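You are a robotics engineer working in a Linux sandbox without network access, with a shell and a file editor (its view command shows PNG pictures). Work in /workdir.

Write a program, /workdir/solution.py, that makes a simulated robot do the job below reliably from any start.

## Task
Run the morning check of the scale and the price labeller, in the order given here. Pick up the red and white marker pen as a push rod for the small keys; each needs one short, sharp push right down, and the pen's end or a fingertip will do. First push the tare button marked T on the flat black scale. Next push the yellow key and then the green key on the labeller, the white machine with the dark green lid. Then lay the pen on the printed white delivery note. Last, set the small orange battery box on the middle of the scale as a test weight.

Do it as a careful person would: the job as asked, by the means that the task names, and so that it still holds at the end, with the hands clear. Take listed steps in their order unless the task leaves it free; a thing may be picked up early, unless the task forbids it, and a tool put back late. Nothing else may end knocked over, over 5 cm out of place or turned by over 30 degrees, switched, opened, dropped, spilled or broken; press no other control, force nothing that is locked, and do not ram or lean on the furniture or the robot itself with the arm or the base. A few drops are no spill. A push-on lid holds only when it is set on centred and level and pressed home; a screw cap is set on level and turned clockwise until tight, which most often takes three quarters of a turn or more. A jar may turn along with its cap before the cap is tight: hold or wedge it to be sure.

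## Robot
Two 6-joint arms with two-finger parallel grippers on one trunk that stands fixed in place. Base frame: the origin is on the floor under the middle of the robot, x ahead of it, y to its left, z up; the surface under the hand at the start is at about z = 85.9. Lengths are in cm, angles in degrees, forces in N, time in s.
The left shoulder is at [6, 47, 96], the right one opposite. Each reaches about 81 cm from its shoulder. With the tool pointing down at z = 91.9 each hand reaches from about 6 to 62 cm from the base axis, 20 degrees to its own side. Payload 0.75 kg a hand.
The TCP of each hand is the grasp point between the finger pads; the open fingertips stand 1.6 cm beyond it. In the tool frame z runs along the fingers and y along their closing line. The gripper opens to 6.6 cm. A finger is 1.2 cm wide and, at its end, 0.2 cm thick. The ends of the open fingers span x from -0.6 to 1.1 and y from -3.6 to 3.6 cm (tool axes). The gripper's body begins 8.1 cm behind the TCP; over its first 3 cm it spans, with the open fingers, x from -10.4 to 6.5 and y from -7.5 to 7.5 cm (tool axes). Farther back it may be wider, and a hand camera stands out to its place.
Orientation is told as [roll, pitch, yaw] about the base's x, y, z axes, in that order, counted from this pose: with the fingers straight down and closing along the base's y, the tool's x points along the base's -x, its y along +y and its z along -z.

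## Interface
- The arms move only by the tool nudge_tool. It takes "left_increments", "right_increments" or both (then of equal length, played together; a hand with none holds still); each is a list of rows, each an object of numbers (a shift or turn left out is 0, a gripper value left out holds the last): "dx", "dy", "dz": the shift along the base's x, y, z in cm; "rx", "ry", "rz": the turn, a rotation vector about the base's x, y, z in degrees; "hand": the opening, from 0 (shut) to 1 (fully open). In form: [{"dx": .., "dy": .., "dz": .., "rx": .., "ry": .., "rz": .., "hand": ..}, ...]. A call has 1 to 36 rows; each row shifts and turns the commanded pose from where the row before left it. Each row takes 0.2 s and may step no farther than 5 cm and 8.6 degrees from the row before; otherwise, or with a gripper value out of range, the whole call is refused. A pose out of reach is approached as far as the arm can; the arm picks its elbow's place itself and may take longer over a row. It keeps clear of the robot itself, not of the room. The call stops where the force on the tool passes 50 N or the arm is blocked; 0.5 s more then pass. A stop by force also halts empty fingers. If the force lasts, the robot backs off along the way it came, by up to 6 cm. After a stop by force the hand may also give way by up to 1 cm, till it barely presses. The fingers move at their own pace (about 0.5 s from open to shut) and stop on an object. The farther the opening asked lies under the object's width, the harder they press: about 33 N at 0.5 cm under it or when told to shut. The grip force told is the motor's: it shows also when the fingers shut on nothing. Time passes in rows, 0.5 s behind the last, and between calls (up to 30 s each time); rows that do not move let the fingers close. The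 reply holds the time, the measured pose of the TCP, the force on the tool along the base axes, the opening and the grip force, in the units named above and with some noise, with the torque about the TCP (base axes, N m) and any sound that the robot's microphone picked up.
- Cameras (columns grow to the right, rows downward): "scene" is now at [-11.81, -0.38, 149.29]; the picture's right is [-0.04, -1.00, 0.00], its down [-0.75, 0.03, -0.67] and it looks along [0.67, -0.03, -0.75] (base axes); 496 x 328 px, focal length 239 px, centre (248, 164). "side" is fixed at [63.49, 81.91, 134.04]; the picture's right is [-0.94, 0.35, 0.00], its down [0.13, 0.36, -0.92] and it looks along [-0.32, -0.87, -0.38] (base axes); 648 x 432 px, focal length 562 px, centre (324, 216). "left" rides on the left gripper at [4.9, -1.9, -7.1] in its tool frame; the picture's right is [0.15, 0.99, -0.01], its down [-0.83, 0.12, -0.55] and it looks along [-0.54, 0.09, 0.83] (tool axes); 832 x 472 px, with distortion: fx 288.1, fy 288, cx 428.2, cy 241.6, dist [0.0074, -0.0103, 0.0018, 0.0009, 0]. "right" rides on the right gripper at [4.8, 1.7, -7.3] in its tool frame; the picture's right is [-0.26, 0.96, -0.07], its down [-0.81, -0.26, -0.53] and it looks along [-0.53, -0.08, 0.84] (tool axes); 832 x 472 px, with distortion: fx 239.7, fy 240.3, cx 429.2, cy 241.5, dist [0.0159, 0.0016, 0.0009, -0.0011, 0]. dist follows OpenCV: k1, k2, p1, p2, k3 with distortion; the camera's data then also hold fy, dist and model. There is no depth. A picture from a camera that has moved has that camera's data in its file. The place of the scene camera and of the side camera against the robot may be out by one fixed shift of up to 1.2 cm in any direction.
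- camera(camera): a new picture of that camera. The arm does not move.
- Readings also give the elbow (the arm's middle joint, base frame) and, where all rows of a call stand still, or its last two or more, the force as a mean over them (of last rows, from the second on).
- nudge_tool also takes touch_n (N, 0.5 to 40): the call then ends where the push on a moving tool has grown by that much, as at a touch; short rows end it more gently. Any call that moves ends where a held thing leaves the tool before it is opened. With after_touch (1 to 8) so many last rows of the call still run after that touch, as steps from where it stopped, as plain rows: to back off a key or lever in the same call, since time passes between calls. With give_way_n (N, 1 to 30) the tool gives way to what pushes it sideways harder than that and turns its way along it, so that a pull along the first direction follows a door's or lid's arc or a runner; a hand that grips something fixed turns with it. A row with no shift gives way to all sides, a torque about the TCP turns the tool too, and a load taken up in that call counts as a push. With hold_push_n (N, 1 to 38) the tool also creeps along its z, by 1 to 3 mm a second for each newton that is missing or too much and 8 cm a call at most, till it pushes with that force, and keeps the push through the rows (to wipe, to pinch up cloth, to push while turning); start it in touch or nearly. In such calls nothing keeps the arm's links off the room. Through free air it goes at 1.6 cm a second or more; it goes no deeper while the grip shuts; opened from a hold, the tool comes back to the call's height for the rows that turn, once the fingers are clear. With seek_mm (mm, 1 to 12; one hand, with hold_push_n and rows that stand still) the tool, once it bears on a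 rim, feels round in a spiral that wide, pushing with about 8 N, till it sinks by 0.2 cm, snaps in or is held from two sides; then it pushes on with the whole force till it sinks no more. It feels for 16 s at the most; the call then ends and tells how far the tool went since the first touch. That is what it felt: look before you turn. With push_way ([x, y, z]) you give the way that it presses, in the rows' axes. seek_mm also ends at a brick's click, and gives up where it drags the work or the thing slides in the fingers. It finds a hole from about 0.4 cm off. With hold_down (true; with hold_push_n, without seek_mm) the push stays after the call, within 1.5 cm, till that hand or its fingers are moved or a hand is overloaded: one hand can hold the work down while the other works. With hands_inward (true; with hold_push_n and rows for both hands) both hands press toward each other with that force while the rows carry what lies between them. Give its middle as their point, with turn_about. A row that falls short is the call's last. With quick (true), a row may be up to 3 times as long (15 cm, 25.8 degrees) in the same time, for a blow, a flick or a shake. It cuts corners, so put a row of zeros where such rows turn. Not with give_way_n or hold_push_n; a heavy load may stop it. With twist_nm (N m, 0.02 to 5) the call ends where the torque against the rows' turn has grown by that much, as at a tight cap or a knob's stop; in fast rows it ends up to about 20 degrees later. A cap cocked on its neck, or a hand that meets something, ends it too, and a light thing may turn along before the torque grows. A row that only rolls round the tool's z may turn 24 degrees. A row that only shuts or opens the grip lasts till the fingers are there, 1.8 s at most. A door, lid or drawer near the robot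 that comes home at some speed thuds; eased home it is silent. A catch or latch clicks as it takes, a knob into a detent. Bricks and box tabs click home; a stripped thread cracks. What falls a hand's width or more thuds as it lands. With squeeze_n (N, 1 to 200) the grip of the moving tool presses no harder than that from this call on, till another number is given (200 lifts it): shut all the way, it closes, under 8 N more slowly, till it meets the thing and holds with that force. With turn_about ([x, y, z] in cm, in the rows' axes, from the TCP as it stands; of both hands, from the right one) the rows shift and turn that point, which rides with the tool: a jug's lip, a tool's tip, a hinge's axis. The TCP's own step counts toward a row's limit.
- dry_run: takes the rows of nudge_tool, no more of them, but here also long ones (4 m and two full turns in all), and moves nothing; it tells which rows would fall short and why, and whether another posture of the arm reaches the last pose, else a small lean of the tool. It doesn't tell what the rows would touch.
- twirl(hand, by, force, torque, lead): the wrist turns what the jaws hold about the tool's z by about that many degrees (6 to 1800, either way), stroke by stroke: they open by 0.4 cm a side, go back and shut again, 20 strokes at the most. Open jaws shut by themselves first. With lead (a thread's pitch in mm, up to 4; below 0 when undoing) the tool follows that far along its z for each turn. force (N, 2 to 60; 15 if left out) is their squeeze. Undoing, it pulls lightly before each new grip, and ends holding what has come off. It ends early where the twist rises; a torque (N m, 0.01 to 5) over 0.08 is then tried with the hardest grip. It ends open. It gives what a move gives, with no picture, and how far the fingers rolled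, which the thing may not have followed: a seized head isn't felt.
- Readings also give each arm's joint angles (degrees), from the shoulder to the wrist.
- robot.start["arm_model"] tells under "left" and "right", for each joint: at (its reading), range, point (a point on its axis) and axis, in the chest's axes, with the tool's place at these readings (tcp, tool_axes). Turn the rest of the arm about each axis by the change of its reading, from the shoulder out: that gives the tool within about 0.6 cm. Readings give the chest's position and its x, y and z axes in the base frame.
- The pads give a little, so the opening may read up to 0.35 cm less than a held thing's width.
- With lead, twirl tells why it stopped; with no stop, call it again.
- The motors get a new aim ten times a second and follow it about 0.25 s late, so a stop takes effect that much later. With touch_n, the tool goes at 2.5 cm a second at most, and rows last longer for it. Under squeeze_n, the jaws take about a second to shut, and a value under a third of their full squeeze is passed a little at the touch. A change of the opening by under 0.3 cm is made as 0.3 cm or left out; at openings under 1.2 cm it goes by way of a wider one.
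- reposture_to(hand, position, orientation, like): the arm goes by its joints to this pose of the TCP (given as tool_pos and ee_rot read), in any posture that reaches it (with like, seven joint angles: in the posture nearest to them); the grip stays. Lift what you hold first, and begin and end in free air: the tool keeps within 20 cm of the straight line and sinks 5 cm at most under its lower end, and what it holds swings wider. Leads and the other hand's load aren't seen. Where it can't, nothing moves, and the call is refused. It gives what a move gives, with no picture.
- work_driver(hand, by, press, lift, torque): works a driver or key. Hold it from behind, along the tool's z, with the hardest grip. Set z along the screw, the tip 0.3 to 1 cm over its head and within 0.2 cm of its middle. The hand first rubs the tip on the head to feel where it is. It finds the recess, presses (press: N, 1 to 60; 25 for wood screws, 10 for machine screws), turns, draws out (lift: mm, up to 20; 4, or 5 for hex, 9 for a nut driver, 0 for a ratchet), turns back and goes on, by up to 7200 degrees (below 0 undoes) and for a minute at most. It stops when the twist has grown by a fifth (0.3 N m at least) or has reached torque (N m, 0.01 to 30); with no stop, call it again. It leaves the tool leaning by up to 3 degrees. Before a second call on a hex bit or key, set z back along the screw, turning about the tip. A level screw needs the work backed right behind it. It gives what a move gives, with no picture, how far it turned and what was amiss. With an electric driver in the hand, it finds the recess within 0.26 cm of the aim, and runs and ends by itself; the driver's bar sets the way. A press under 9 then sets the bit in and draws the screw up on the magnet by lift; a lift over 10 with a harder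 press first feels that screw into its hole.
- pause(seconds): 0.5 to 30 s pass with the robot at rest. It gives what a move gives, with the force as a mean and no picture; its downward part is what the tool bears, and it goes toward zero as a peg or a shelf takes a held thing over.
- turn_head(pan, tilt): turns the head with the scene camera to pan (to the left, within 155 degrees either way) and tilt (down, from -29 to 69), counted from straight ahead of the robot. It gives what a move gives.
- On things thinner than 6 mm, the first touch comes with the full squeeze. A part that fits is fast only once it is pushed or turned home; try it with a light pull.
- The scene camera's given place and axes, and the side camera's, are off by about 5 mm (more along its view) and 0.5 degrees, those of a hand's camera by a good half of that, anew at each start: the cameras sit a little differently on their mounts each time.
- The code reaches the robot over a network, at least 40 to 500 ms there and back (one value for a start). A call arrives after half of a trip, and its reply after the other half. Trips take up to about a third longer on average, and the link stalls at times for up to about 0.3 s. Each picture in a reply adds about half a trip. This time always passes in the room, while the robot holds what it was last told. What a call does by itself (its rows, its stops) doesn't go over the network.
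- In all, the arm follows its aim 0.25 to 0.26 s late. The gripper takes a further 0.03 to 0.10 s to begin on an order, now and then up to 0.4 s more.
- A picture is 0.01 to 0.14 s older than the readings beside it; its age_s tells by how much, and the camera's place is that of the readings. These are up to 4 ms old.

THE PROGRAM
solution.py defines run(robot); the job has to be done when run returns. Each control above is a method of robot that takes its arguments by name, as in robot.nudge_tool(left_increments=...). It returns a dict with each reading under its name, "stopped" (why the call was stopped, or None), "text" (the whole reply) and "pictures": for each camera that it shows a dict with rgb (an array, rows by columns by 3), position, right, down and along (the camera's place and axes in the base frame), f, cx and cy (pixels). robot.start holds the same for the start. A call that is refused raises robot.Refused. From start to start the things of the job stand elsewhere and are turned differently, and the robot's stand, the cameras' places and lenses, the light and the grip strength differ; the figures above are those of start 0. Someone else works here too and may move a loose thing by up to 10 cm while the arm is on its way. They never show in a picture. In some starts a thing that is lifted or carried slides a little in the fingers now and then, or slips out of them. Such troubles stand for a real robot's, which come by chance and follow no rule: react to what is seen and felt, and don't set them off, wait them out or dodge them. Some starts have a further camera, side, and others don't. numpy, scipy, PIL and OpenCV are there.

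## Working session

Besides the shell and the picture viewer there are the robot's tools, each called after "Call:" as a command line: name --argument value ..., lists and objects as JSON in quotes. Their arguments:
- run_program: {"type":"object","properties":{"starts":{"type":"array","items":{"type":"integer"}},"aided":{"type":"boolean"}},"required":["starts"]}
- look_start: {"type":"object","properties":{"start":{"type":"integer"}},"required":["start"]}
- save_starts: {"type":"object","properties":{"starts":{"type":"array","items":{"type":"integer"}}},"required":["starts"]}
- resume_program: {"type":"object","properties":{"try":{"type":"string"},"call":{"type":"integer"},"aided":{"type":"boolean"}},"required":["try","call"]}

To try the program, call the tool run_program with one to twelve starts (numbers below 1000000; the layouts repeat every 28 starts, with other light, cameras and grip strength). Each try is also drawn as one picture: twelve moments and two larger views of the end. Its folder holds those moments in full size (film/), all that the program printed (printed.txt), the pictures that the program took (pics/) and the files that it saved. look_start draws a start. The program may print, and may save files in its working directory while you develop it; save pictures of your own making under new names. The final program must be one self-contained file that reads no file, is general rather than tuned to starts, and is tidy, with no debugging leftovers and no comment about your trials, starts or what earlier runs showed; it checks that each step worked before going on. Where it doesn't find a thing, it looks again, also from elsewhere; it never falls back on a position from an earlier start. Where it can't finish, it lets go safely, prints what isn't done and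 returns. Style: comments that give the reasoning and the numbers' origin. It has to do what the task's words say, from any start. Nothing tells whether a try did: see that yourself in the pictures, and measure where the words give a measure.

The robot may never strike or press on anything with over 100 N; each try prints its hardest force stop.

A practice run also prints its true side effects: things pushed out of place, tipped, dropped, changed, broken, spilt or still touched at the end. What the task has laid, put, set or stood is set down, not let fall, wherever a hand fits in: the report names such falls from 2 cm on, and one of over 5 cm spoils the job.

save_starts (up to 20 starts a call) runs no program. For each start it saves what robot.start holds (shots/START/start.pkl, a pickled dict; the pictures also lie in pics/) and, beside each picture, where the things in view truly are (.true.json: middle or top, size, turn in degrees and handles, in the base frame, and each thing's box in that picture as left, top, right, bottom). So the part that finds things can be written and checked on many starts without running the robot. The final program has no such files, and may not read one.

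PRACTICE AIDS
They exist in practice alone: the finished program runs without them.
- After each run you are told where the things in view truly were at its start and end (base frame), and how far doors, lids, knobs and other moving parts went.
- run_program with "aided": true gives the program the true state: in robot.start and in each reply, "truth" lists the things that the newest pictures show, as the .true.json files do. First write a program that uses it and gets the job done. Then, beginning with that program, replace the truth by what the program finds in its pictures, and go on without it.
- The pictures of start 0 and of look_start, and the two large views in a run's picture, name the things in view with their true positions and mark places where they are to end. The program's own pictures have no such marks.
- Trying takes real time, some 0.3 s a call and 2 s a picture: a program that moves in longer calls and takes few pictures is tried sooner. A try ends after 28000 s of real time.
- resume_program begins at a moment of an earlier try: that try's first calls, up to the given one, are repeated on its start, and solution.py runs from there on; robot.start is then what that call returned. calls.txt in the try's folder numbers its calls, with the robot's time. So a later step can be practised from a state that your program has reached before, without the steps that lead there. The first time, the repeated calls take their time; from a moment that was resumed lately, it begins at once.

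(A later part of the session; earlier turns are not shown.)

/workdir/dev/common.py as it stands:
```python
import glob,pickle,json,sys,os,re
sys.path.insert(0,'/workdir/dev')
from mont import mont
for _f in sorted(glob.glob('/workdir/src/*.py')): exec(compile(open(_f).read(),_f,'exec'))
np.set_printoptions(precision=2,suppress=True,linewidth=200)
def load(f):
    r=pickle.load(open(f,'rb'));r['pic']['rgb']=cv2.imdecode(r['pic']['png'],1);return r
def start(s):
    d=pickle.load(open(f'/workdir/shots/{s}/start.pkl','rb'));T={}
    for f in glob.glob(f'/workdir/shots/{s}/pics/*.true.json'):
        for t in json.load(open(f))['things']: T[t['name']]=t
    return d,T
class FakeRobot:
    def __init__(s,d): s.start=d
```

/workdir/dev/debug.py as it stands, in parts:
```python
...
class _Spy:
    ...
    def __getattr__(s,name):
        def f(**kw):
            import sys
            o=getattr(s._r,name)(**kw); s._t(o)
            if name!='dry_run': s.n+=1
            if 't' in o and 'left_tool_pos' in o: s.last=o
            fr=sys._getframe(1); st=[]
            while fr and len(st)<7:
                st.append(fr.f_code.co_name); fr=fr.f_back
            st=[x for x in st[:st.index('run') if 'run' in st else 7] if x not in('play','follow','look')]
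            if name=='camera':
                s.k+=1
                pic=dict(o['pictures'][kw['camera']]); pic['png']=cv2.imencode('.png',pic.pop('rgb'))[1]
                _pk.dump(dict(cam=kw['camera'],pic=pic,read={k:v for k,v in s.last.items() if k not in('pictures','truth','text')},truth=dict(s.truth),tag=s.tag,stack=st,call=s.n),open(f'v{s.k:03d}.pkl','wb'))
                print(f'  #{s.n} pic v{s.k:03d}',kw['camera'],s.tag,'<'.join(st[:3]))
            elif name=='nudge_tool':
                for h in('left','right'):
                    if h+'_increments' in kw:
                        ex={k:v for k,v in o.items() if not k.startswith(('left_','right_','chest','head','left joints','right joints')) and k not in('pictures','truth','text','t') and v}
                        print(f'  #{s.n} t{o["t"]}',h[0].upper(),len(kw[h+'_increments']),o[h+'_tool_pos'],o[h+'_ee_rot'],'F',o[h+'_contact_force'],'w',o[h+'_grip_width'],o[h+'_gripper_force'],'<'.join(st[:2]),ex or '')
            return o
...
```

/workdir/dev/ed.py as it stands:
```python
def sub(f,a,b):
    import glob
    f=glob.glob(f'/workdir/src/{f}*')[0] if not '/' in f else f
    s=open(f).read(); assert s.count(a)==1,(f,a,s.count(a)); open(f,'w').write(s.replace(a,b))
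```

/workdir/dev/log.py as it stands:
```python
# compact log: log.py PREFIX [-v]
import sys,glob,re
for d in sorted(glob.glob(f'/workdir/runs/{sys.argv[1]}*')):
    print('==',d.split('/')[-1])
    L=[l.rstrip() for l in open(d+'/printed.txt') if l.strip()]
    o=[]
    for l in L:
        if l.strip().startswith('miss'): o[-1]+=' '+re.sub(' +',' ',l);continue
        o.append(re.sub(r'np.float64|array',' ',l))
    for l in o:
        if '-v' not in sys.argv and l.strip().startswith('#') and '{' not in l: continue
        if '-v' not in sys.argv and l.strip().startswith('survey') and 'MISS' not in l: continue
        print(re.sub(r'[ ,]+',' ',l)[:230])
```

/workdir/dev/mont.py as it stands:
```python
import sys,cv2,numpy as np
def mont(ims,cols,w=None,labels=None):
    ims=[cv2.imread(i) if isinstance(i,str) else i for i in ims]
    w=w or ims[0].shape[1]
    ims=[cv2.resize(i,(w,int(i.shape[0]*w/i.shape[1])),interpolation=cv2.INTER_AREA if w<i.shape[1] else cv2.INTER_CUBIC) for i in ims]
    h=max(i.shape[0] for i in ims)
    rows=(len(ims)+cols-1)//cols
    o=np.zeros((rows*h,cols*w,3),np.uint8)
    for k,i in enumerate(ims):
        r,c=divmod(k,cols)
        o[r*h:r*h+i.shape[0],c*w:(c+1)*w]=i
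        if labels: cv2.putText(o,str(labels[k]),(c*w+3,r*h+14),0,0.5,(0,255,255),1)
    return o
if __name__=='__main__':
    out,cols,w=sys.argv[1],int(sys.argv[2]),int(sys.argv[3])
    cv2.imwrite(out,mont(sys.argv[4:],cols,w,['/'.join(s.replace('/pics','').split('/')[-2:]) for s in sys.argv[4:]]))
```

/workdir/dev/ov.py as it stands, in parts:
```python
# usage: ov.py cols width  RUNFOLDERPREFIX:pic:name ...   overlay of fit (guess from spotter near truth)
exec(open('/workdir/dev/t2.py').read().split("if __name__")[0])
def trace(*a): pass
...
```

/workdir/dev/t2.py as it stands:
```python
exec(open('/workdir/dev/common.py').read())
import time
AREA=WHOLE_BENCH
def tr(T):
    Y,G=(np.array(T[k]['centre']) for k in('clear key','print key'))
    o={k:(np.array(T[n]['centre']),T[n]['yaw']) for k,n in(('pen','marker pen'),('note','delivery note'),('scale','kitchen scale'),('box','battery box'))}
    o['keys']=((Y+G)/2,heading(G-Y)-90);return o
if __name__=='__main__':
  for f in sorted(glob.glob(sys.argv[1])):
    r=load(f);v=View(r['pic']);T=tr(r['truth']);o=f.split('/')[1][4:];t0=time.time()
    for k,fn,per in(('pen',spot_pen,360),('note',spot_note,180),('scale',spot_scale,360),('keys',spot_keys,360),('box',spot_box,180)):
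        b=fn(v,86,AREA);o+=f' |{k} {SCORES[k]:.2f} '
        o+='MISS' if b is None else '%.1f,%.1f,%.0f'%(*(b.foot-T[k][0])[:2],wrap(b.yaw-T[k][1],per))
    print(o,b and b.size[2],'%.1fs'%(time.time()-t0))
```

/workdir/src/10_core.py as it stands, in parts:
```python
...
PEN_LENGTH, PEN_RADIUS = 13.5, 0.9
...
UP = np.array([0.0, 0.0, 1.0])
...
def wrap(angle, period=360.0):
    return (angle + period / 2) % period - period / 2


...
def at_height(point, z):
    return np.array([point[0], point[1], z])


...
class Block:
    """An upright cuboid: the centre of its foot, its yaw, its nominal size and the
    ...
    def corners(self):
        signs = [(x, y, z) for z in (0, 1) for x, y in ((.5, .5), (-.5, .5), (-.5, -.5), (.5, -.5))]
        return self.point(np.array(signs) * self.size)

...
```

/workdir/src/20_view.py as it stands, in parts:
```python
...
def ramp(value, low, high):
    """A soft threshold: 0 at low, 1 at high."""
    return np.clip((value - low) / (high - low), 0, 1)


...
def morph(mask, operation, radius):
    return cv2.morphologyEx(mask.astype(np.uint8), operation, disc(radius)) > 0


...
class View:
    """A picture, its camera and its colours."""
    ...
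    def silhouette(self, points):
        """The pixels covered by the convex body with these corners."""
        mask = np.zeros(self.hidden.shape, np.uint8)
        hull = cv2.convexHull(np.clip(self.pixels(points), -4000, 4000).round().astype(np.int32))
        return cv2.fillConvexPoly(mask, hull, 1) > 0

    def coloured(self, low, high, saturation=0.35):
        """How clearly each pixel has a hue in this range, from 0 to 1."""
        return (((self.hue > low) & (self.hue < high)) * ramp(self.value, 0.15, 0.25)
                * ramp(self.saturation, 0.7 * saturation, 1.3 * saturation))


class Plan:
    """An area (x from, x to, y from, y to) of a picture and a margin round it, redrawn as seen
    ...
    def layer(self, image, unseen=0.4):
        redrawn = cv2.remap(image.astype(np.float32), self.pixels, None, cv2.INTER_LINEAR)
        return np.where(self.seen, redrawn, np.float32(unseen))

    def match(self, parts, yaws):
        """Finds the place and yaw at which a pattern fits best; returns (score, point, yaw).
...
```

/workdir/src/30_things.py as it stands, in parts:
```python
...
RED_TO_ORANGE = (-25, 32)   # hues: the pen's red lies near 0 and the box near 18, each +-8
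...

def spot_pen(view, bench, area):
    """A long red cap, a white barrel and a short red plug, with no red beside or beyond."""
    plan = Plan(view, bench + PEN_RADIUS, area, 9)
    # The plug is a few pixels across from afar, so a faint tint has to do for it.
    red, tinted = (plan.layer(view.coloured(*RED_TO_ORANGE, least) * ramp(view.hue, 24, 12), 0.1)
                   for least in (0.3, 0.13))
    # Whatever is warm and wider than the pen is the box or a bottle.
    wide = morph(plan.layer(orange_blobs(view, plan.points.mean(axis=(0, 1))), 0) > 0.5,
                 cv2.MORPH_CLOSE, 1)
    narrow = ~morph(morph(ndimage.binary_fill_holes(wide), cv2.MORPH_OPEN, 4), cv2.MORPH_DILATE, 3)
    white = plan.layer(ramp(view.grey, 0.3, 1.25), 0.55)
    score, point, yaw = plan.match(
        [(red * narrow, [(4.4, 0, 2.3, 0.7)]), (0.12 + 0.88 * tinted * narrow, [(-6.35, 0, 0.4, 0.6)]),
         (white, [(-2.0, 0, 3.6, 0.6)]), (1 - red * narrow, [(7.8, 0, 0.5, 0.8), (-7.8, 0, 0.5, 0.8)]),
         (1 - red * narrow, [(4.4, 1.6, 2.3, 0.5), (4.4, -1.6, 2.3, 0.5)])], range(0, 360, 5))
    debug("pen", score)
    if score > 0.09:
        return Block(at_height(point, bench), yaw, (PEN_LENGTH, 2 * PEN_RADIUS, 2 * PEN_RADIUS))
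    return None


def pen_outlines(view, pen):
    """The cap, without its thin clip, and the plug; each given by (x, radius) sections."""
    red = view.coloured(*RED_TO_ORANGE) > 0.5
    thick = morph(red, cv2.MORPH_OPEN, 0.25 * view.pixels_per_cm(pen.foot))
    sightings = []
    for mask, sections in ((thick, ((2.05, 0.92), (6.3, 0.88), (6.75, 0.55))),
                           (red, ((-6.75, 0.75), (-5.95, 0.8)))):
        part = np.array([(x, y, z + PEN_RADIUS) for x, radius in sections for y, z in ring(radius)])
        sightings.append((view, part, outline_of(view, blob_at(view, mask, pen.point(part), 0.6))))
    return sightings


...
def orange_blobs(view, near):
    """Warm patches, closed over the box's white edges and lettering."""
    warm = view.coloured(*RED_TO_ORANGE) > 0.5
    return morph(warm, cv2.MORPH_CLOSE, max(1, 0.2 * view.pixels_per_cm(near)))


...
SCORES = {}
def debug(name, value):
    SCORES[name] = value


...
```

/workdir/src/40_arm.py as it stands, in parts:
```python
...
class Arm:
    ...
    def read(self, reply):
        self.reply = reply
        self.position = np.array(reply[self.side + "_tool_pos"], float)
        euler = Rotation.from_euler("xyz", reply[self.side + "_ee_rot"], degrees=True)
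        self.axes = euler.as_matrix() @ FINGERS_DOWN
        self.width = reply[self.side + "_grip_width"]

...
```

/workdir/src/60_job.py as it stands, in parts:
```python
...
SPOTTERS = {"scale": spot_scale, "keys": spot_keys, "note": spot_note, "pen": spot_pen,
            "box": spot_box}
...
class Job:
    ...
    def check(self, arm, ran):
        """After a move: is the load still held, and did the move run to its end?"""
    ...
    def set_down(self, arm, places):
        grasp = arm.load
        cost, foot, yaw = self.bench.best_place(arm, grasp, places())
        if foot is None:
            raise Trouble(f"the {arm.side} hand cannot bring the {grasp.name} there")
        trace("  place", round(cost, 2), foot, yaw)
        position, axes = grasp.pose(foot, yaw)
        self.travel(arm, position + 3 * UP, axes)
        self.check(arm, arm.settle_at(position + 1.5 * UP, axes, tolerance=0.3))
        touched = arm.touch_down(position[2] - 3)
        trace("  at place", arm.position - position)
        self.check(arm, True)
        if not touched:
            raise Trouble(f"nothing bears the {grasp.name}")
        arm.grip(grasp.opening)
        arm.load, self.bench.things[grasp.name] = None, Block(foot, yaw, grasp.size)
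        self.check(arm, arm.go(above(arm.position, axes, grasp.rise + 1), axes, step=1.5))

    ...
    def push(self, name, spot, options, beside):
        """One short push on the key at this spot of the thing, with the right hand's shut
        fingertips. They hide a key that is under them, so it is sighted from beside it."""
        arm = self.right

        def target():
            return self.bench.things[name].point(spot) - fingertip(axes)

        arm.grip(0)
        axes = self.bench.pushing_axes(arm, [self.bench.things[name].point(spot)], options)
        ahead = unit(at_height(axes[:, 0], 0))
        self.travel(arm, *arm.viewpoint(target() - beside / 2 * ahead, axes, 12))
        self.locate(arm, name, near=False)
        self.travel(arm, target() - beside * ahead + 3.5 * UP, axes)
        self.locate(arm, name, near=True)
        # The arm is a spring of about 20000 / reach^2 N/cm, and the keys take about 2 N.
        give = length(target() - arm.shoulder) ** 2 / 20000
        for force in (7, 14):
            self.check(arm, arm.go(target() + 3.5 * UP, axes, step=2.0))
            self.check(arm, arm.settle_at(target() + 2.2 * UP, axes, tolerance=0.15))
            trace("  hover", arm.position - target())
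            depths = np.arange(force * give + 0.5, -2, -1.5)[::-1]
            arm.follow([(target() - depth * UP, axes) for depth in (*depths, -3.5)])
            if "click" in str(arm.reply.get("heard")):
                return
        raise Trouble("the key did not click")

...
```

```bash
cd /workdir && python dev/log.py 010 -v | tail -n +14
```

```text
 #6 t17.1 L 14 [33.01 30.96 99.96] [0.7 -34.8 3.8] F [-0.4 0.0 7.3] w 6.6 0.0 travel<pick_up miss [-0.39 0.4 -0.15]
 #7 pic v002 left locate<pick_up<fetch
 spot pen 0.53 ( ([42.35 30.22 86. ]) 180 (1.8))
 fit pen [41.33 30.19 86.45] 183 1.007 skew [-0.07 -0.56 -0.1 ] 0.96 [41 29]
 grasp 0.87 lean 35 yaw 363 offset [0.36 0. 1.89]
 #8 t20.4 L 7 [39.43 30.23 92.87] [0.1 -35.0 2.8] F [-0.1 -2.2 8.3] w 6.6 0.0 travel<pick_up miss [-0.61 0.1 -0.17]
 #9 t21.6 L 2 [39.45 30.23 92.72] [0.3 -34.8 2.7] F [-1.8 -0.1 4.5] w 4.59 0.2 grip<pick_up
 #10 pic v003 left locate<pick_up<fetch
 fit pen [41.28 30.49 86.08] 183 0.994 skew [-0.05 1.07 -0.05] 1.0 [47 32]
 #11 t23.7 L 3 [40.68 30.38 91.02] [-0.1 -35.2 2.9] F [0.0 -1.3 6.6] w 4.59 0.0 go<settle_at miss [ 0.06 -0.07 0.16]
 #12 t25.3 L 4 [41.51 30.5 88.63] [-0.2 -34.7 3.0] F [-0.6 -1.2 6.4] w 4.59 0.0 go<pick_up miss [ 0.16 0.01 -0.13]
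 #13 t26.3 L 1 [41.56 30.45 88.32] [-0.1 -34.7 3.0] F [0.3 -1.5 6.0] w 4.59 0.0 touch_down<pick_up
 #14 t27.3 L 1 [41.64 30.42 87.93] [-0.1 -34.7 3.0] F [0.4 -2.8 6.4] w 4.59 0.1 touch_down<pick_up
 #15 t28.3 L 1 [41.7 30.38 87.77] [-0.3 -35.0 3.1] F [-7.3 0.8 15.1] w 4.56 0.1 touch_down<pick_up
 #16 t29.3 L 1 [41.7 30.35 87.74] [-0.4 -35.4 3.0] F [-18.0 4.6 22.5] w 4.49 0.0 touch_down<pick_up
 #17 t30.3 L 1 [41.68 30.4 87.77] [-0.5 -35.1 3.2] F [-6.1 4.0 7.2] w 4.56 0.0 touch_down<pick_up
 at grasp [ 0.05 -0.11 -0.19]
 #18 t31.8 L 2 [41.61 30.22 87.79] [-0.6 -35.1 3.0] F [-2.6 -1.4 6.6] w 1.56 32.6 grip<pick_up
 #19 t33.4 L 4 [40.49 30.58 91.55] [0.7 -34.4 3.1] F [2.1 0.5 -11.5] w 1.56 33.0 go<pick_up miss [ 0.26 0.15 -0.41]
 #20 t35.2 L 5 [39.69 28.2 95.85] [1.0 -34.8 2.8] F [-8.1 10.1 -1.9] w 1.56 32.8 travel<hold_pen miss [-0.03 -0.07 0.17]
STEP push the tare button
 #21 t36.2 L 1 [39.69 28.2 95.85] [1.0 -34.8 2.8] F [-7.8 9.9 -1.7] w 1.56 33.2 hold_pen<push_tare
 #22 t38.1 R 2 [26.17 -47.21 113.37] [0.5 0.3 0.1] F [10.6 -0.2 6.5] w 0.0 25.8 grip<push
push axes [ 17.38 5. -90. 0.02] 0.015625
 #23 t42.5 R 18 [50.42 -34.37 100.5] [3.3 -0.9 -72.7] F [21.2 5.8 3.6] w 0.0 25.8 travel<push miss [-0.28 0.06 -1.18]
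 #24 pic v004 right locate<push<push_tare
 spot scale 0.24 ( ([ 48.14 -23.62 86.08]) 352 (1.8))
 fit scale [ 48.07 -23.68 85.58] 353 0.991 skew [ 1.25 0.44 -0.04] 1.0 [47 30]
 #25 t45.7 R 6 [52.56 -35.31 93.32] [5.7 0.0 -72.8] F [2.5 0.6 6.1] w 0.0 26.1 travel<push miss [-0.41 -0.19 0.57]
 #26 pic v005 right locate<push<push_tare
 fit scale [ 47.97 -23.31 85.67] 353 1.002 skew [ 0.65 0.22 -0.04] 0.98 [46 37]
 #27 t47.6 R 3 [52.61 -32.91 92.73] [4.8 0.2 -72.4] F [-17.5 -6.3 -2.2] w 0.0 25.8 go<push miss [ 0.25 0.01 -0.13]
 #28 t48.9 R 2 [52.39 -32.77 91.5] [4.9 -0.3 -72.9] F [3.9 1.2 5.4] w 0.0 25.6 go<settle_at miss [ 0.03 0.15 -0.06]
 #29 t50.1 R 2 [52.3 -32.9 91.23] [4.8 0.2 -72.3] F [15.0 5.6 0.6] w 0.0 25.8 go<settle_at miss [-0.06 0.02 -0.33]
 hover [-0.06 0.02 1.87]
 #30 t52.1 R 6 [52.18 -32.97 92.72] [4.4 -0.2 -72.7] F [1.2 -0.6 -8.7] w 0.0 26.2 push<push_tare miss [-0.18 -0.05 -0.14]
 #31 t53.3 R 2 [52.45 -32.8 92.9] [5.1 0.0 -72.8] F [0.3 -0.1 -6.0] w 0.0 25.6 go<push miss [0.09 0.12 0.04]
 #32 t54.5 R 2 [52.32 -33.09 91.66] [5.6 0.1 -72.7] F [7.0 3.0 4.2] w 0.0 25.7 go<settle_at miss [-0.04 -0.17 0.1 ]
 #33 t55.7 R 2 [52.44 -32.97 91.88] [5.2 0.1 -72.6] F [-17.2 -6.2 -2.0] w 0.0 26.0 go<settle_at miss [ 0.08 -0.05 0.32]
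 hover [ 0.08 -0.05 2.52]
 #34 t57.8 R 6 [52.18 -33.0 92.0] [4.3 -0.1 -72.6] F [0.9 0.0 -9.0] w 0.0 25.5 push<push_tare {'heard': 'click'} miss [-0.18 -0.08 -0.86]
STEP push the yellow key
 #35 t58.8 L 1 [39.69 28.19 95.85] [1.0 -34.8 2.8] F [-7.3 9.3 -2.5] w 1.56 33.0 hold_pen<push_key
 #36 t60.0 R 2 [52.18 -33.0 92.01] [4.3 -0.1 -72.6] F [0.9 -0.2 -9.2] w 0.0 25.7 grip<push
push axes [ 11. 54. 180. 0.15] 0.16629750677808494
 #37 t68.1 R 36 [53.04 -23.8 104.5] [-34.4 17.6 122.4] F [16.8 9.4 3.4] w 0.0 25.7 travel<push
 #38 t71.3 R 12 [53.14 -20.83 104.3] [3.3 52.3 -168.3] F [5.3 3.7 4.3] w 0.0 26.1 travel<push miss [0.51 0.24 0. ]
 #39 pic v006 right locate<push<push_key
 spot keys 0.85 ( ([ 66.94 -14.97 85.87]) 12 (10.35))
 fit keys [ 67.42 -14.31 85.78] 11 0.997 skew [ 3.81 0.2 -0.08] 1.0 [34 30]
 #40 t74.4 R 7 [61.68 -18.41 100.83] [-0.3 54.2 -169.0] F [1.8 2.0 6.2] w 0.0 25.7 travel<push miss [-0.15 -0.22 0.2 ]
 #41 pic v007 right locate<push<push_key
 fit keys [ 66.93 -14.28 85.62] 10 0.994 skew [5.52 1.6 0.22] 1.0 [33 30]
 #42 t76.6 R 4 [66.04 -17.18 100.26] [0.0 53.9 -168.9] F [-19.7 -12.7 -2.7] w 0.0 25.9 go<push miss [-0.16 0.02 -0.18]
 #43 t77.8 R 2 [66.25 -17.22 99.29] [-0.1 54.0 -169.1] F [0.5 1.6 5.5] w 0.0 26.2 go<settle_at miss [ 0.05 -0.02 0.15]
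 hover [ 0.05 -0.02 2.35]
 #44 t80.0 R 7 [66.34 -17.13 99.24] [0.7 53.2 -168.3] F [1.3 0.4 -9.3] w 0.0 25.6 push<push_key {'heard': 'click'} miss [ 0.14 0.07 -1.2 ]
STEP push the green key
 #45 t81.0 L 1 [39.69 28.18 95.86] [1.0 -34.8 2.8] F [-8.2 9.2 -1.9] w 1.56 32.9 hold_pen<push_key
 #46 t82.3 R 2 [66.33 -17.14 99.23] [0.7 53.1 -168.3] F [0.5 0.2 -8.8] w 0.0 26.3 grip<push
push axes [ 15.18 51. 170. 0.17] 0.25870644124889663
 #47 t84.8 R 8 [54.08 -14.11 105.36] [-12.2 50.6 178.9] F [16.1 12.9 1.1] w 0.0 25.6 travel<push miss [0.27 0.22 0.81]
 #48 pic v008 right locate<push<push_key
 spot keys 0.93 ( ([ 67.13 -14.08 85.62]) 9 (10.35))
 fit keys [ 67.43 -14.4 85.7 ] 11 1.002 skew [4.02 1.13 0.01] 1.0 [40 32]
 #49 t88.0 R 7 [60.39 -12.21 100.99] [-12.3 50.1 179.4] F [2.0 2.3 5.7] w 0.0 25.9 travel<push miss [-0.4 -0.23 0.34]
 #50 pic v009 right locate<push<push_key
 fit keys [ 67.27 -14.24 85.68] 10 0.999 skew [5.76 0.79 0.35] 1.0 [40 47]
 #51 t90.1 R 4 [65.58 -11.7 100.32] [-12.2 50.0 179.6] F [-22.4 -15.7 -4.9] w 0.0 25.7 go<push miss [-0.1 0.16 -0.29]
 #52 t91.6 R 2 [65.66 -11.83 99.29] [-11.9 49.7 179.4] F [2.4 3.8 5.5] w 0.0 25.9 go<settle_at miss [-0.02 0.03 -0.02]
 hover [-0.02 0.03 2.18]
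 #53 t93.8 R 7 [65.95 -12.02 99.72] [-11.6 49.5 179.7] F [0.6 0.0 -8.3] w 0.0 26.0 push<push_key {'heard': 'click'} miss [ 0.27 -0.16 -0.89]
STEP lay the pen on the note
 #54 t94.8 L 1 [39.69 28.18 95.86] [1.0 -34.8 2.8] F [-8.3 8.7 -2.4] w 1.56 32.8 hold_pen<lay_pen
 #55 t102.7 R 35 [25.94 -46.84 115.44] [-1.2 3.2 -0.4] F [11.7 0.9 7.1] w 0.0 25.1 park<lay_pen miss [-0.06 0.16 2.44]
 place 0.16 [55.96 2.38 85.67] 340.0
 #56 t107.2 L 18 [56.26 2.5 89.33] [-0.2 -34.2 -20.1] F [4.6 -3.2 5.8] w 1.56 33.4 travel<set_down miss [-0.03 0.24 -1.23]
 #57 t108.4 L 2 [56.34 2.29 89.19] [-0.1 -35.0 -20.0] F [3.5 -2.8 6.2] w 1.56 33.5 go<settle_at miss [0.05 0.03 0.13]
 #58 t109.4 L 1 [56.36 2.3 88.79] [0.0 -35.0 -20.0] F [3.6 -2.9 5.6] w 1.56 32.7 touch_down<set_down
 #59 t110.5 L 1 [56.31 2.23 88.3] [0.0 -35.0 -20.0] F [3.0 -1.7 5.7] w 1.56 32.7 touch_down<set_down
 #60 t111.5 L 1 [56.35 2.23 88.05] [0.0 -35.3 -20.1] F [7.1 -6.9 6.5] w 1.56 33.0 touch_down<set_down
 #61 t112.6 L 1 [56.39 2.19 88.0] [0.0 -35.5 -20.1] F [4.7 -3.8 7.7] w 1.56 32.5 touch_down<set_down
 #62 t113.6 L 1 [56.47 2.08 87.93] [-0.1 -36.1 -20.1] F [14.7 -14.2 10.9] w 1.56 32.8 touch_down<set_down
 #63 t114.7 L 1 [56.41 2.12 87.97] [0.0 -35.9 -20.2] F [-1.9 3.4 4.2] w 1.56 33.3 touch_down<set_down
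 at place [ 0.12 -0.14 0.41]
 #64 t116.5 L 2 [56.4 2.12 87.99] [0.0 -35.9 -20.1] F [1.2 -0.2 -0.2] w 4.56 0.0 grip<set_down
 #65 t118.3 L 5 [54.86 2.77 91.23] [0.7 -32.7 -20.0] F [7.1 -7.6 -7.5] w 4.56 0.1 go<set_down miss [ 0.01 0.09 -1.46]
 #66 t124.1 L 24 [24.26 54.77 115.96] [-1.7 -2.0 0.6] F [5.3 1.1 -0.3] w 4.56 0.0 park<survey miss [ 0.26 -0.23 2.96]
 #68 pic v010 scene overviews<survey<lay_pen
 survey scale 0.82 [ 48. -23.31 85.67] 348 1.8
 survey keys 0.29 [ 65.6 -15.7 85.67] 6 10.35
 survey note 0.82 [55.6 2.2 85.67] 18 0.0
 survey pen 0.21 [61.44 58.88 85.67] 348 1.8
 survey box 0.88 [35.98 -4.52 85.67] 35 4.0
 pen on note [23.07 52.1 -0. ]
Trying to lay the pen on the note: the pen does not lie on the note.
STEP lay the pen on the note
 #70 pic v011 scene overviews<survey
 survey scale 0.82 [ 48.05 -23.27 85.67] 348 1.8
 survey keys 0.27 [ 65.6 -15.7 85.67] 6 10.35
 survey note 0.83 [55.6 2.2 85.67] 18 0.0
 survey pen 0.21 [61.94 58.86 85.67] 348 1.8
 survey box 0.91 [35.88 -4.59 85.67] 36 4.0
 #72 pic v012 scene overviews<survey<hold_pen
 survey scale 0.82 [ 47.96 -23.29 85.67] 348 1.8
 survey keys 0.28 [ 65.6 -15.7 85.67] 6 10.35
 survey note 0.83 [55.6 2.2 85.67] 18 0.0
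 survey pen 0.21 [61.44 58.89 85.67] 349 1.8
 survey box 0.91 [35.87 -4.58 85.67] 36 4.0
 fetch pen left 8.265377381900612
 grasp 8.27 lean 35 yaw 349 offset [0.36 0. 1.89]
 #73 t142.4 L 2 [24.23 54.8 115.95] [-1.6 -1.9 0.6] F [3.7 3.5 -1.2] w 6.56 0.0 grip<pick_up
 #74 t146.4 L 16 [52.4 60.67 99.22] [-0.6 -34.9 -11.1] F [1.0 0.5 7.3] w 6.56 0.1 travel<pick_up miss [-0.05 -0.05 -0.55]
 #75 pic v013 left locate<pick_up<fetch
 spot pen 0.04 None
Trying to lay the pen on the note: the pen is not where it was.
Not done: lay the pen on the note; set the box on the scale.
```

```bash
cd /workdir && python - <<'E'
exec(open('/workdir/dev/common.py').read())
r=load('runs/010_start0/v010.pkl');im=r['pic']['rgb'][:,:,::-1]
r2=load('runs/007_start9/v001.pkl');im2=r2['pic']['rgb'][:,:,::-1]
cv2.imwrite('dev/m1.png',mont([im[80:215,70:330],im2[80:215,70:330]],1,1300))
E
```

```text
(no output)
```

View /workdir/dev/m1.png

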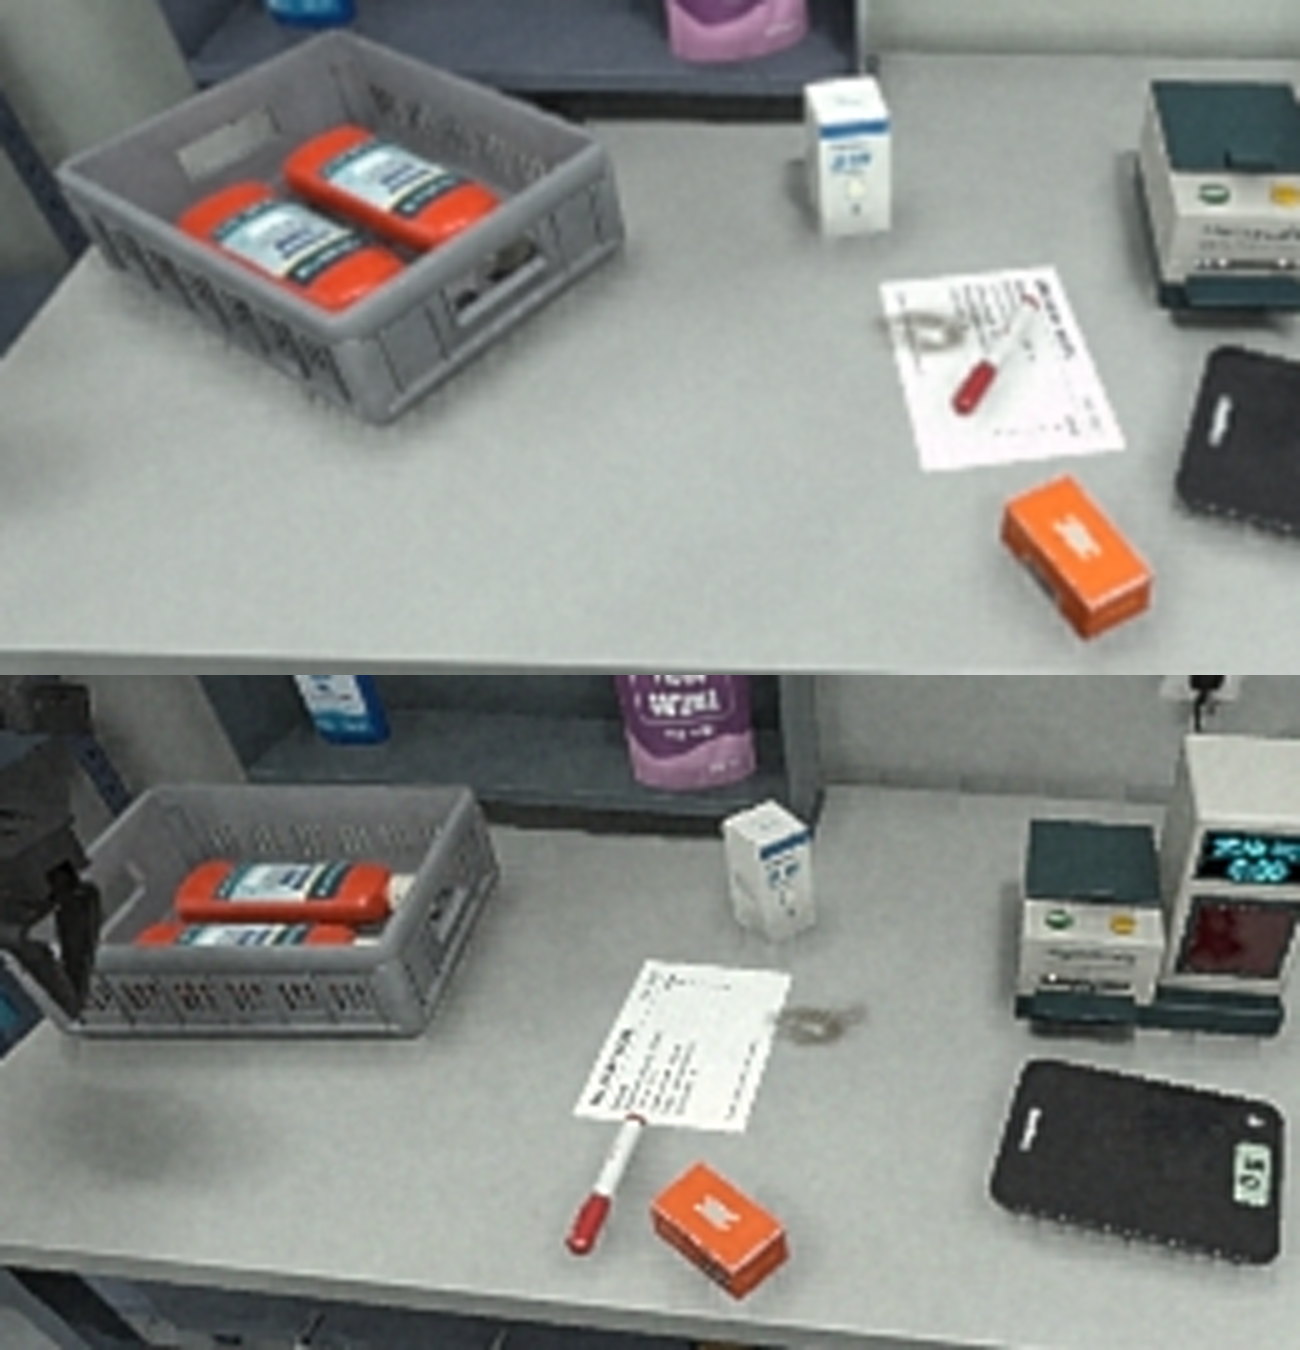

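View /workdir/runs/010_start0/film.png

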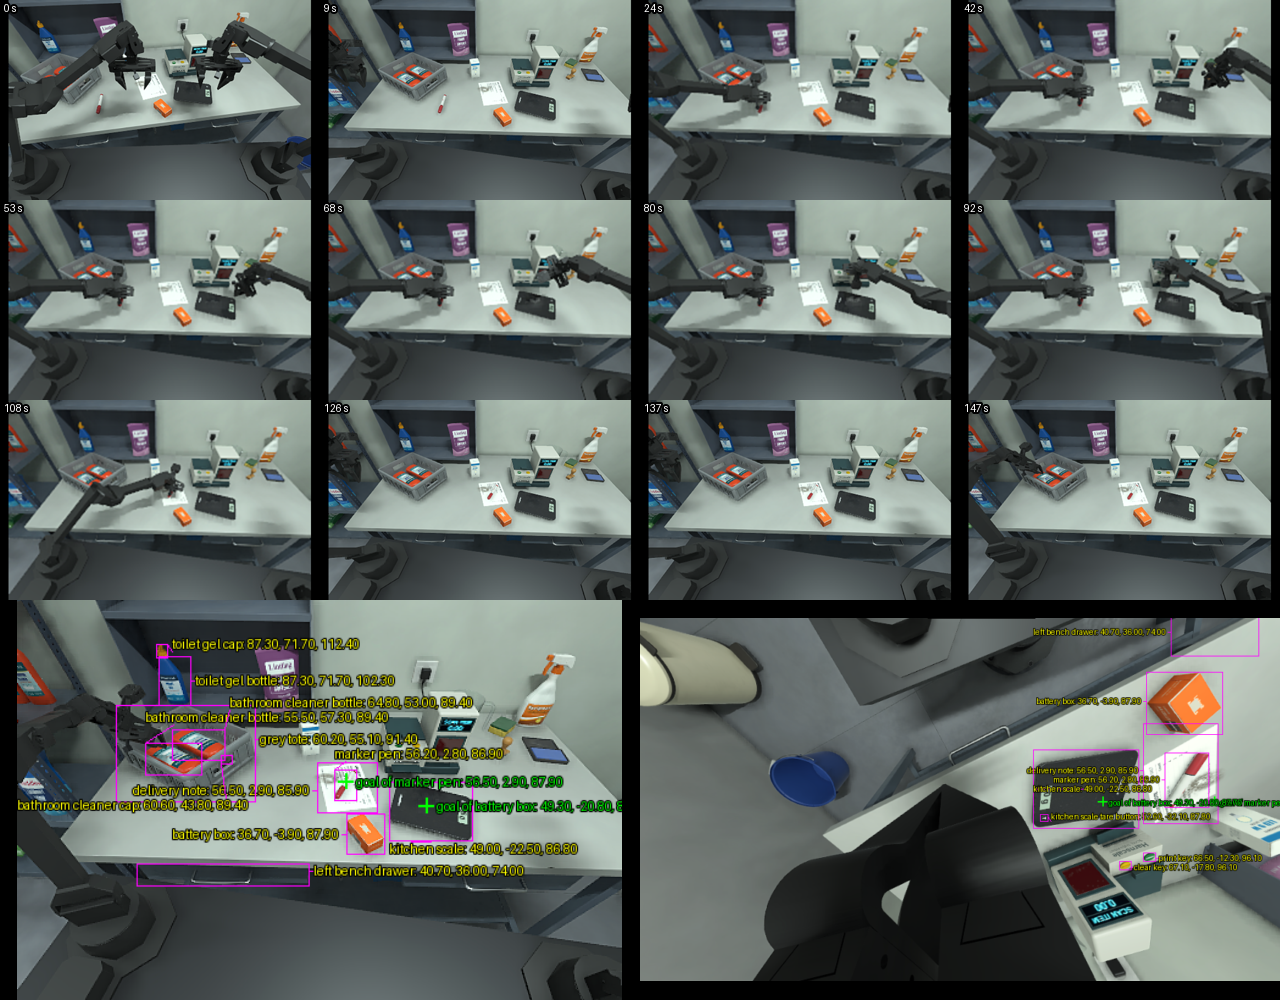

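```bash
cd /workdir && python - <<'E'
exec(open('/workdir/dev/ed.py').read())
s=open('src/30_things.py').read()
a=s.index('def spot_pen');b=s.index('def pen_outlines')
s=s[:a]+'''def spot_pen(view, bench, area):
    """A long red cap, a white barrel and a short red plug, with no red beside or beyond."""
    plan = Plan(view, bench + PEN_RADIUS, area, 11)
    # Whatever is warm and wider than the pen is the box or a bottle.
    wide = morph(plan.layer(orange_blobs(view, plan.points.mean(axis=(0, 1))), 0) > 0.5,
                 cv2.MORPH_CLOSE, 1)
    narrow = ~morph(morph(ndimage.binary_fill_holes(wide), cv2.MORPH_OPEN, 4), cv2.MORPH_DILATE, 2)
    # From afar the plug may be a single pixel, so a faint tint has to do for it.
    red, tinted = (narrow * plan.layer(view.coloured(*RED_TO_ORANGE, least) * ramp(view.hue, 20, 10), 0.1)
                   for least in (0.3, 0.09))
    white = plan.layer(ramp(view.grey, 0.3, 1.25), 0.55)
    # Unlike the red bottles in their tote, the pen lies on open, light ground.
    ground = plan.layer(ramp(view.grey, 0.55, 0.85), 0.6)
    score, point, yaw = plan.match(
        [(red, [(4.4, 0, 2.3, 0.7)]), (white, [(-2.0, 0, 3.6, 0.6)]),
         (0.4 + 0.6 * tinted, [(-6.5, 0, 0.6, 0.6)]),
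         (1 - red, [(8.2, 0, 0.5, 0.8), (-8.2, 0, 0.5, 0.8)]),
         (1 - red, [(4.4, 1.7, 2.3, 0.5), (4.4, -1.7, 2.3, 0.5)]),
         (0.2 + 0.8 * ground, [(2, 3, 7, 1.5), (2, -3, 7, 1.5)])], range(0, 360, 5))
    debug("pen", score)
    if score > 0.12:
        return Block(at_height(point, bench), yaw, (PEN_LENGTH, 2 * PEN_RADIUS, 2 * PEN_RADIUS))
    return None


'''+s[b:]
open('src/30_things.py','w').write(s)
sub('60','''for depth in (*depths, -3.5)])''','''for depth in (*depths, depths[-1], -4.0)])''')
sub('60','position + 3 * UP, axes)\n        self.check(arm, arm.settle','position + 3.5 * UP, axes)\n        self.check(arm, arm.settle')
sub('/workdir/dev/debug.py','''                    if h+'_increments' in kw:
''','''                    if h+'_increments' in kw:
                        with open('moves.pkl','ab') as _f: _pk.dump((h,kw[h+'_increments'],{k:v for k,v in o.items() if k not in('pictures','truth')},st),_f)
''')
E
./mk
cat > dev/t6.py <<'E'
# pen score vs best false score, scene views
exec(open('/workdir/dev/t2.py').read().split("if __name__")[0])
from multiprocessing import Pool
name=sys.argv[1]
def f(f):
    r=load(f)
    if r['cam']!='scene': return
    v=View(r['pic']);b=SPOTTERS[name](v,86,AREA);s1=SCORES[name]
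    e=None
    if r['truth'] and b: T=tr(r['truth'])[name];e=((b.foot-T[0])[:2].round(1),round(wrap(b.yaw-T[1],180 if name in('box','note') else 360)))
    if b:
        m=morph(v.silhouette(b.corners()),cv2.MORPH_DILATE,3);p=dict(r['pic']);p['rgb']=cv2.inpaint(p['rgb'],np.uint8(m),3,cv2.INPAINT_TELEA);SPOTTERS[name](View(p),86,AREA)
    return f'{f[5:-4]} {s1:.2f}/{SCORES[name]:.2f} {e or ""}'.replace('array','')
with Pool(8) as p: print(' | '.join(x for x in p.map(f,sorted(sum([glob.glob(a) for a in sys.argv[2:]],[]))) if x))
E
nproc; python dev/t6.py pen 'runs/007*/v001.pkl' runs/010*/v010.pkl
```

```text
2
007_start1/v001 0.79/0.08 (([ 0.9, -0.1]), -3) | 007_start11/v001 0.74/0.09 (([-0.6, -0.7]), 0) | 007_start14/v001 0.85/0.05 (([0.4, 0.3]), 0) | 007_start15/v001 0.68/0.06 (([1.3, 1.2]), -2) | 007_start19/v001 0.78/0.07 (([0.4, 0.6]), -2) | 007_start22/v001 0.81/0.05 (([-0.6,  1.4]), -3) | 007_start24/v001 0.76/0.07 (([-0.1, -0.6]), 1) | 007_start26/v001 0.87/0.07 (([-0.1, -1. ]), -2) | 007_start3/v001 0.79/0.06 (([-1. ,  0.4]), -1) | 007_start6/v001 0.69/0.07 (([0.4, 0.9]), 0) | 007_start7/v001 0.74/0.05 (([ 2.3, -0.5]), 0) | 007_start9/v001 0.62/0.05 (([ 1.5, -0.2]), 0) | 010_start0/v010 0.52/0.09 (([ 1.2, -0.4]), -2)
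```

Call:
run_program --starts '[0,1,7,14]' --aided true

```text
start 0: the program ran to its end; ended at 169 s after 86 calls; force stops 0; side effects: the hand isn't clear of battery box; picture: runs/011_start0/film.png
truly, at the start (base frame, cm): marker pen middle [41.9, 31.1, 86.8], turned -175.0 degrees; kitchen scale tare button middle [52.6, -32.1, 87.8], slid to -0.0 (shut 0.0, open 0.2); clear key middle [67.1, -17.8, 96.1], slid to -0.0 (shut 0.0, open 0.2); print key middle [66.5, -12.3, 96.1], slid to -0.0 (shut 0.0, open 0.2); delivery note middle [56.8, 3.1, 85.9], turned -163.0 degrees; battery box middle [36.7, -3.9, 87.9], turned 38.0 degrees; kitchen scale pan top [49.3, -20.8, 87.7], turned -12.0 degrees; kitchen scale middle [49.0, -22.5, 86.8], turned -12.0 degrees
truly, at the end (base frame, cm): marker pen middle [56.5, 2.9, 86.9], turned 162.0 degrees; clear key middle [67.1, -17.8, 96.1], slid to -0.0 (shut 0.0, open 0.2); print key middle [66.5, -12.3, 96.1], slid to -0.0 (shut 0.0, open 0.2); delivery note middle [56.8, 3.2, 85.9], turned -163.0 degrees; battery box middle [37.1, -4.3, 87.9]; kitchen scale pan top [49.3, -20.8, 87.7], turned -12.0 degrees; kitchen scale middle [49.0, -22.5, 86.8], turned -12.0 degrees; labeller roll lid middle [75.5, -14.3, 96.5], turned to -0.0 degrees (shut 0.0, open 105.0); bathroom cleaner bottle middle [55.5, 57.3, 89.4], turned 155.0 degrees; price labeller middle [72.4, -20.7, 96.7], turned -83.0 degrees; right bench drawer middle [49.6, -39.5, 74.0], slid to 0.0 (shut 0.0, open 33.0); boxed bulb middle [73.3, 17.1, 91.7], turned -68.0 degrees; grey tote middle [60.2, 55.1, 91.4], turned -115.0 degrees; left bench drawer middle [40.7, 36.0, 74.0], slid to 0.0 (shut 0.0, open 33.0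)
truly, parts that move: kitchen scale tare button slides from 0 (shut) to 2 (open) mm: -0 at the start, -0 to -0 on the way, -0 at the end; clear key slides from 0 (shut) to 2 (open) mm: -0 at the start, -0 to -0 on the way, -0 at the end; print key slides from 0 (shut) to 2 (open) mm: -0 at the start, -0 to -0 on the way, -0 at the end; left bench drawer slides from 0 (shut) to 330 (open) mm: 0 at the start, 0 to 0 on the way, 0 at the end; right bench drawer slides from 0 (shut) to 330 (open) mm: 0 at the start, 0 to 0 on the way, 0 at the end; labeller roll lid turns from 0 (shut) to 105 (open) degrees: -0 at the start, -0 to -0 on the way, -0 at the end

start 1: the program ran to its end; ended at 158 s after 91 calls; force stops 1, the hardest at 50 N; side effects: none; picture: runs/011_start1/film.png
truly, at the start (base frame, cm): marker pen middle [43.7, 31.7, 87.0], turned 28.0 degrees; kitchen scale tare button middle [51.0, -30.2, 88.0], slid to -0.0 (shut 0.0, open 0.2); clear key middle [64.8, -23.9, 96.3], slid to -0.0 (shut 0.0, open 0.2); print key middle [65.4, -18.4, 96.3], slid to -0.0 (shut 0.0, open 0.2); delivery note middle [49.0, 13.1, 86.1], turned 3.0 degrees; battery box middle [55.3, -5.1, 88.1], turned 135.0 degrees; kitchen scale pan top [45.0, -20.0, 87.9], turned 3.0 degrees; kitchen scale middle [45.0, -21.8, 87.0], turned 3.0 degrees
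truly, at the end (base frame, cm): marker pen middle [49.1, 13.4, 87.0], turned -32.0 degrees; kitchen scale tare button middle [50.9, -30.2, 88.0], slid to -0.0 (shut 0.0, open 0.2); clear key middle [64.8, -23.9, 96.3], slid to -0.0 (shut 0.0, open 0.2); print key middle [65.4, -18.4, 96.3], slid to -0.0 (shut 0.0, open 0.2); delivery note middle [48.7, 12.3, 86.1], turned 3.0 degrees; battery box middle [55.4, -5.3, 88.1]; kitchen scale pan top [44.9, -20.0, 87.9], turned 2.0 degrees; kitchen scale middle [45.0, -21.8, 87.0], turned 2.0 degrees; labeller roll lid middle [73.6, -22.4, 96.7], turned to -0.0 degrees (shut 0.0, open 105.0); boxed bulb middle [78.6, 7.0, 91.9], turned -138.0 degrees; price labeller middle [69.2, -27.9, 96.9], turned -97.0 degrees; right bench drawer middle [42.7, -41.0, 74.2], slid to 0.0 (shut 0.0, open 33.0); left bench drawer middle [51.4, 34.5, 74.2], slid to 0.0 (shut 0.0, open 33.0)
truly, parts that move: kitchen scale tare button slides from 0 (shut) to 2 (open) mm: -0 at the start, -0 to 0.8 on the way, -0 at the end; clear key slides from 0 (shut) to 2 (open) mm: -0 at the start, -0 to -0 on the way, -0 at the end; print key slides from 0 (shut) to 2 (open) mm: -0 at the start, -0 to -0 on the way, -0 at the end; right bench drawer slides from 0 (shut) to 330 (open) mm: 0 at the start, 0 to 0 on the way, 0 at the end; left bench drawer slides from 0 (shut) to 330 (open) mm: 0 at the start, 0 to 0 on the way, 0 at the end; labeller roll lid turns from 0 (shut) to 105 (open) degrees: -0 at the start, -0 to -0 on the way, -0 at the end

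start 7: the program ran to its end; ended at 18 s after 8 calls; force stops 0; side effects: none; picture: runs/011_start7/film.png
truly, at the start (base frame, cm): marker pen middle [56.3, 21.7, 87.4], turned -120.0 degrees; kitchen scale tare button middle [56.3, -26.2, 88.4], slid to -0.0 (shut 0.0, open 0.2); clear key middle [69.4, -20.6, 96.7], slid to -0.0 (shut 0.0, open 0.2); print key middle [69.9, -15.1, 96.7], slid to -0.0 (shut 0.0, open 0.2); delivery note middle [69.6, 18.3, 86.5], turned -92.0 degrees; battery box middle [45.1, 7.4, 88.5], turned -172.0 degrees; kitchen scale pan top [49.3, -16.8, 88.3], turned 9.0 degrees; kitchen scale middle [49.5, -18.6, 87.4], turned 9.0 degrees
truly, at the end (base frame, cm): marker pen middle [56.3, 21.7, 87.4], turned -120.0 degrees; clear key middle [69.4, -20.6, 96.7], slid to -0.0 (shut 0.0, open 0.2); print key middle [69.9, -15.1, 96.7], slid to -0.0 (shut 0.0, open 0.2); delivery note middle [69.6, 18.3, 86.5], turned -92.0 degrees; battery box middle [45.1, 7.4, 88.5], turned -172.0 degrees; kitchen scale pan top [49.3, -16.8, 88.3], turned 9.0 degrees; kitchen scale middle [49.5, -18.6, 87.4], turned 9.0 degrees
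truly, parts that move: kitchen scale tare button slides from 0 (shut) to 2 (open) mm: -0 at the start, -0 to -0 on the way, -0 at the end; clear key slides from 0 (shut) to 2 (open) mm: -0 at the start, -0 to -0 on the way, -0 at the end; print key slides from 0 (shut) to 2 (open) mm: -0 at the start, -0 to -0 on the way, -0 at the end

start 14: the program ran to its end; ended at 150 s after 86 calls; force stops 0; side effects: none; picture: runs/011_start14/film.png
truly, at the start (base frame, cm): marker pen middle [29.8, 28.1, 85.9], turned 65.0 degrees; kitchen scale tare button middle [50.3, -17.7, 86.9], slid to -0.0 (shut 0.0, open 0.2); clear key middle [62.7, -8.6, 95.2], slid to -0.0 (shut 0.0, open 0.2); print key middle [62.8, -3.1, 95.2], slid to -0.0 (shut 0.0, open 0.2); delivery note middle [56.1, 40.4, 85.0], turned -164.0 degrees; battery box middle [44.5, 13.3, 87.0], turned -169.0 degrees; kitchen scale pan top [43.7, -7.9, 86.8], turned 6.0 degrees; kitchen scale middle [43.9, -9.7, 85.9], turned 6.0 degrees; right bench drawer middle [42.6, -27.9, 73.1], slid to 0.0 (shut 0.0, open 33.0)
truly, at the end (base frame, cm): marker pen middle [55.7, 41.5, 86.0], turned -20.0 degrees; kitchen scale tare button middle [50.4, -17.6, 86.9], slid to -0.0 (shut 0.0, open 0.2); clear key middle [62.7, -8.6, 95.2], slid to -0.0 (shut 0.0, open 0.2); print key middle [62.8, -3.1, 95.2], slid to -0.0 (shut 0.0, open 0.2); delivery note middle [56.1, 40.6, 85.0], turned -164.0 degrees; battery box middle [44.5, 13.6, 87.0]; kitchen scale pan top [43.7, -7.9, 86.8], turned 7.0 degrees; kitchen scale middle [43.9, -9.7, 85.9], turned 7.0 degrees; boxed bulb middle [71.2, 24.9, 90.8], turned -127.0 degrees; labeller roll lid middle [71.4, -6.2, 95.6], turned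 to -0.0 degrees (shut 0.0, open 105.0); price labeller middle [67.5, -12.2, 95.8], turned -91.0 degrees; left bench drawer middle [43.3, 48.1, 73.1], slid to 0.0 (shut 0.0, open 33.0)
truly, parts that move: kitchen scale tare button slides from 0 (shut) to 2 (open) mm: -0 at the start, -0 to -0 on the way, -0 at the end; clear key slides from 0 (shut) to 2 (open) mm: -0 at the start, -0 to -0 on the way, -0 at the end; print key slides from 0 (shut) to 2 (open) mm: -0 at the start, -0 to -0 on the way, -0 at the end; right bench drawer slides from 0 (shut) to 330 (open) mm: 0 at the start, 0 to 0 on the way, 0 at the end; left bench drawer slides from 0 (shut) to 330 (open) mm: 0 at the start, 0 to 0 on the way, 0 at the end; labeller roll lid turns from 0 (shut) to 105 (open) degrees: -0 at the start, -0 to -0 on the way, -0 at the end
```

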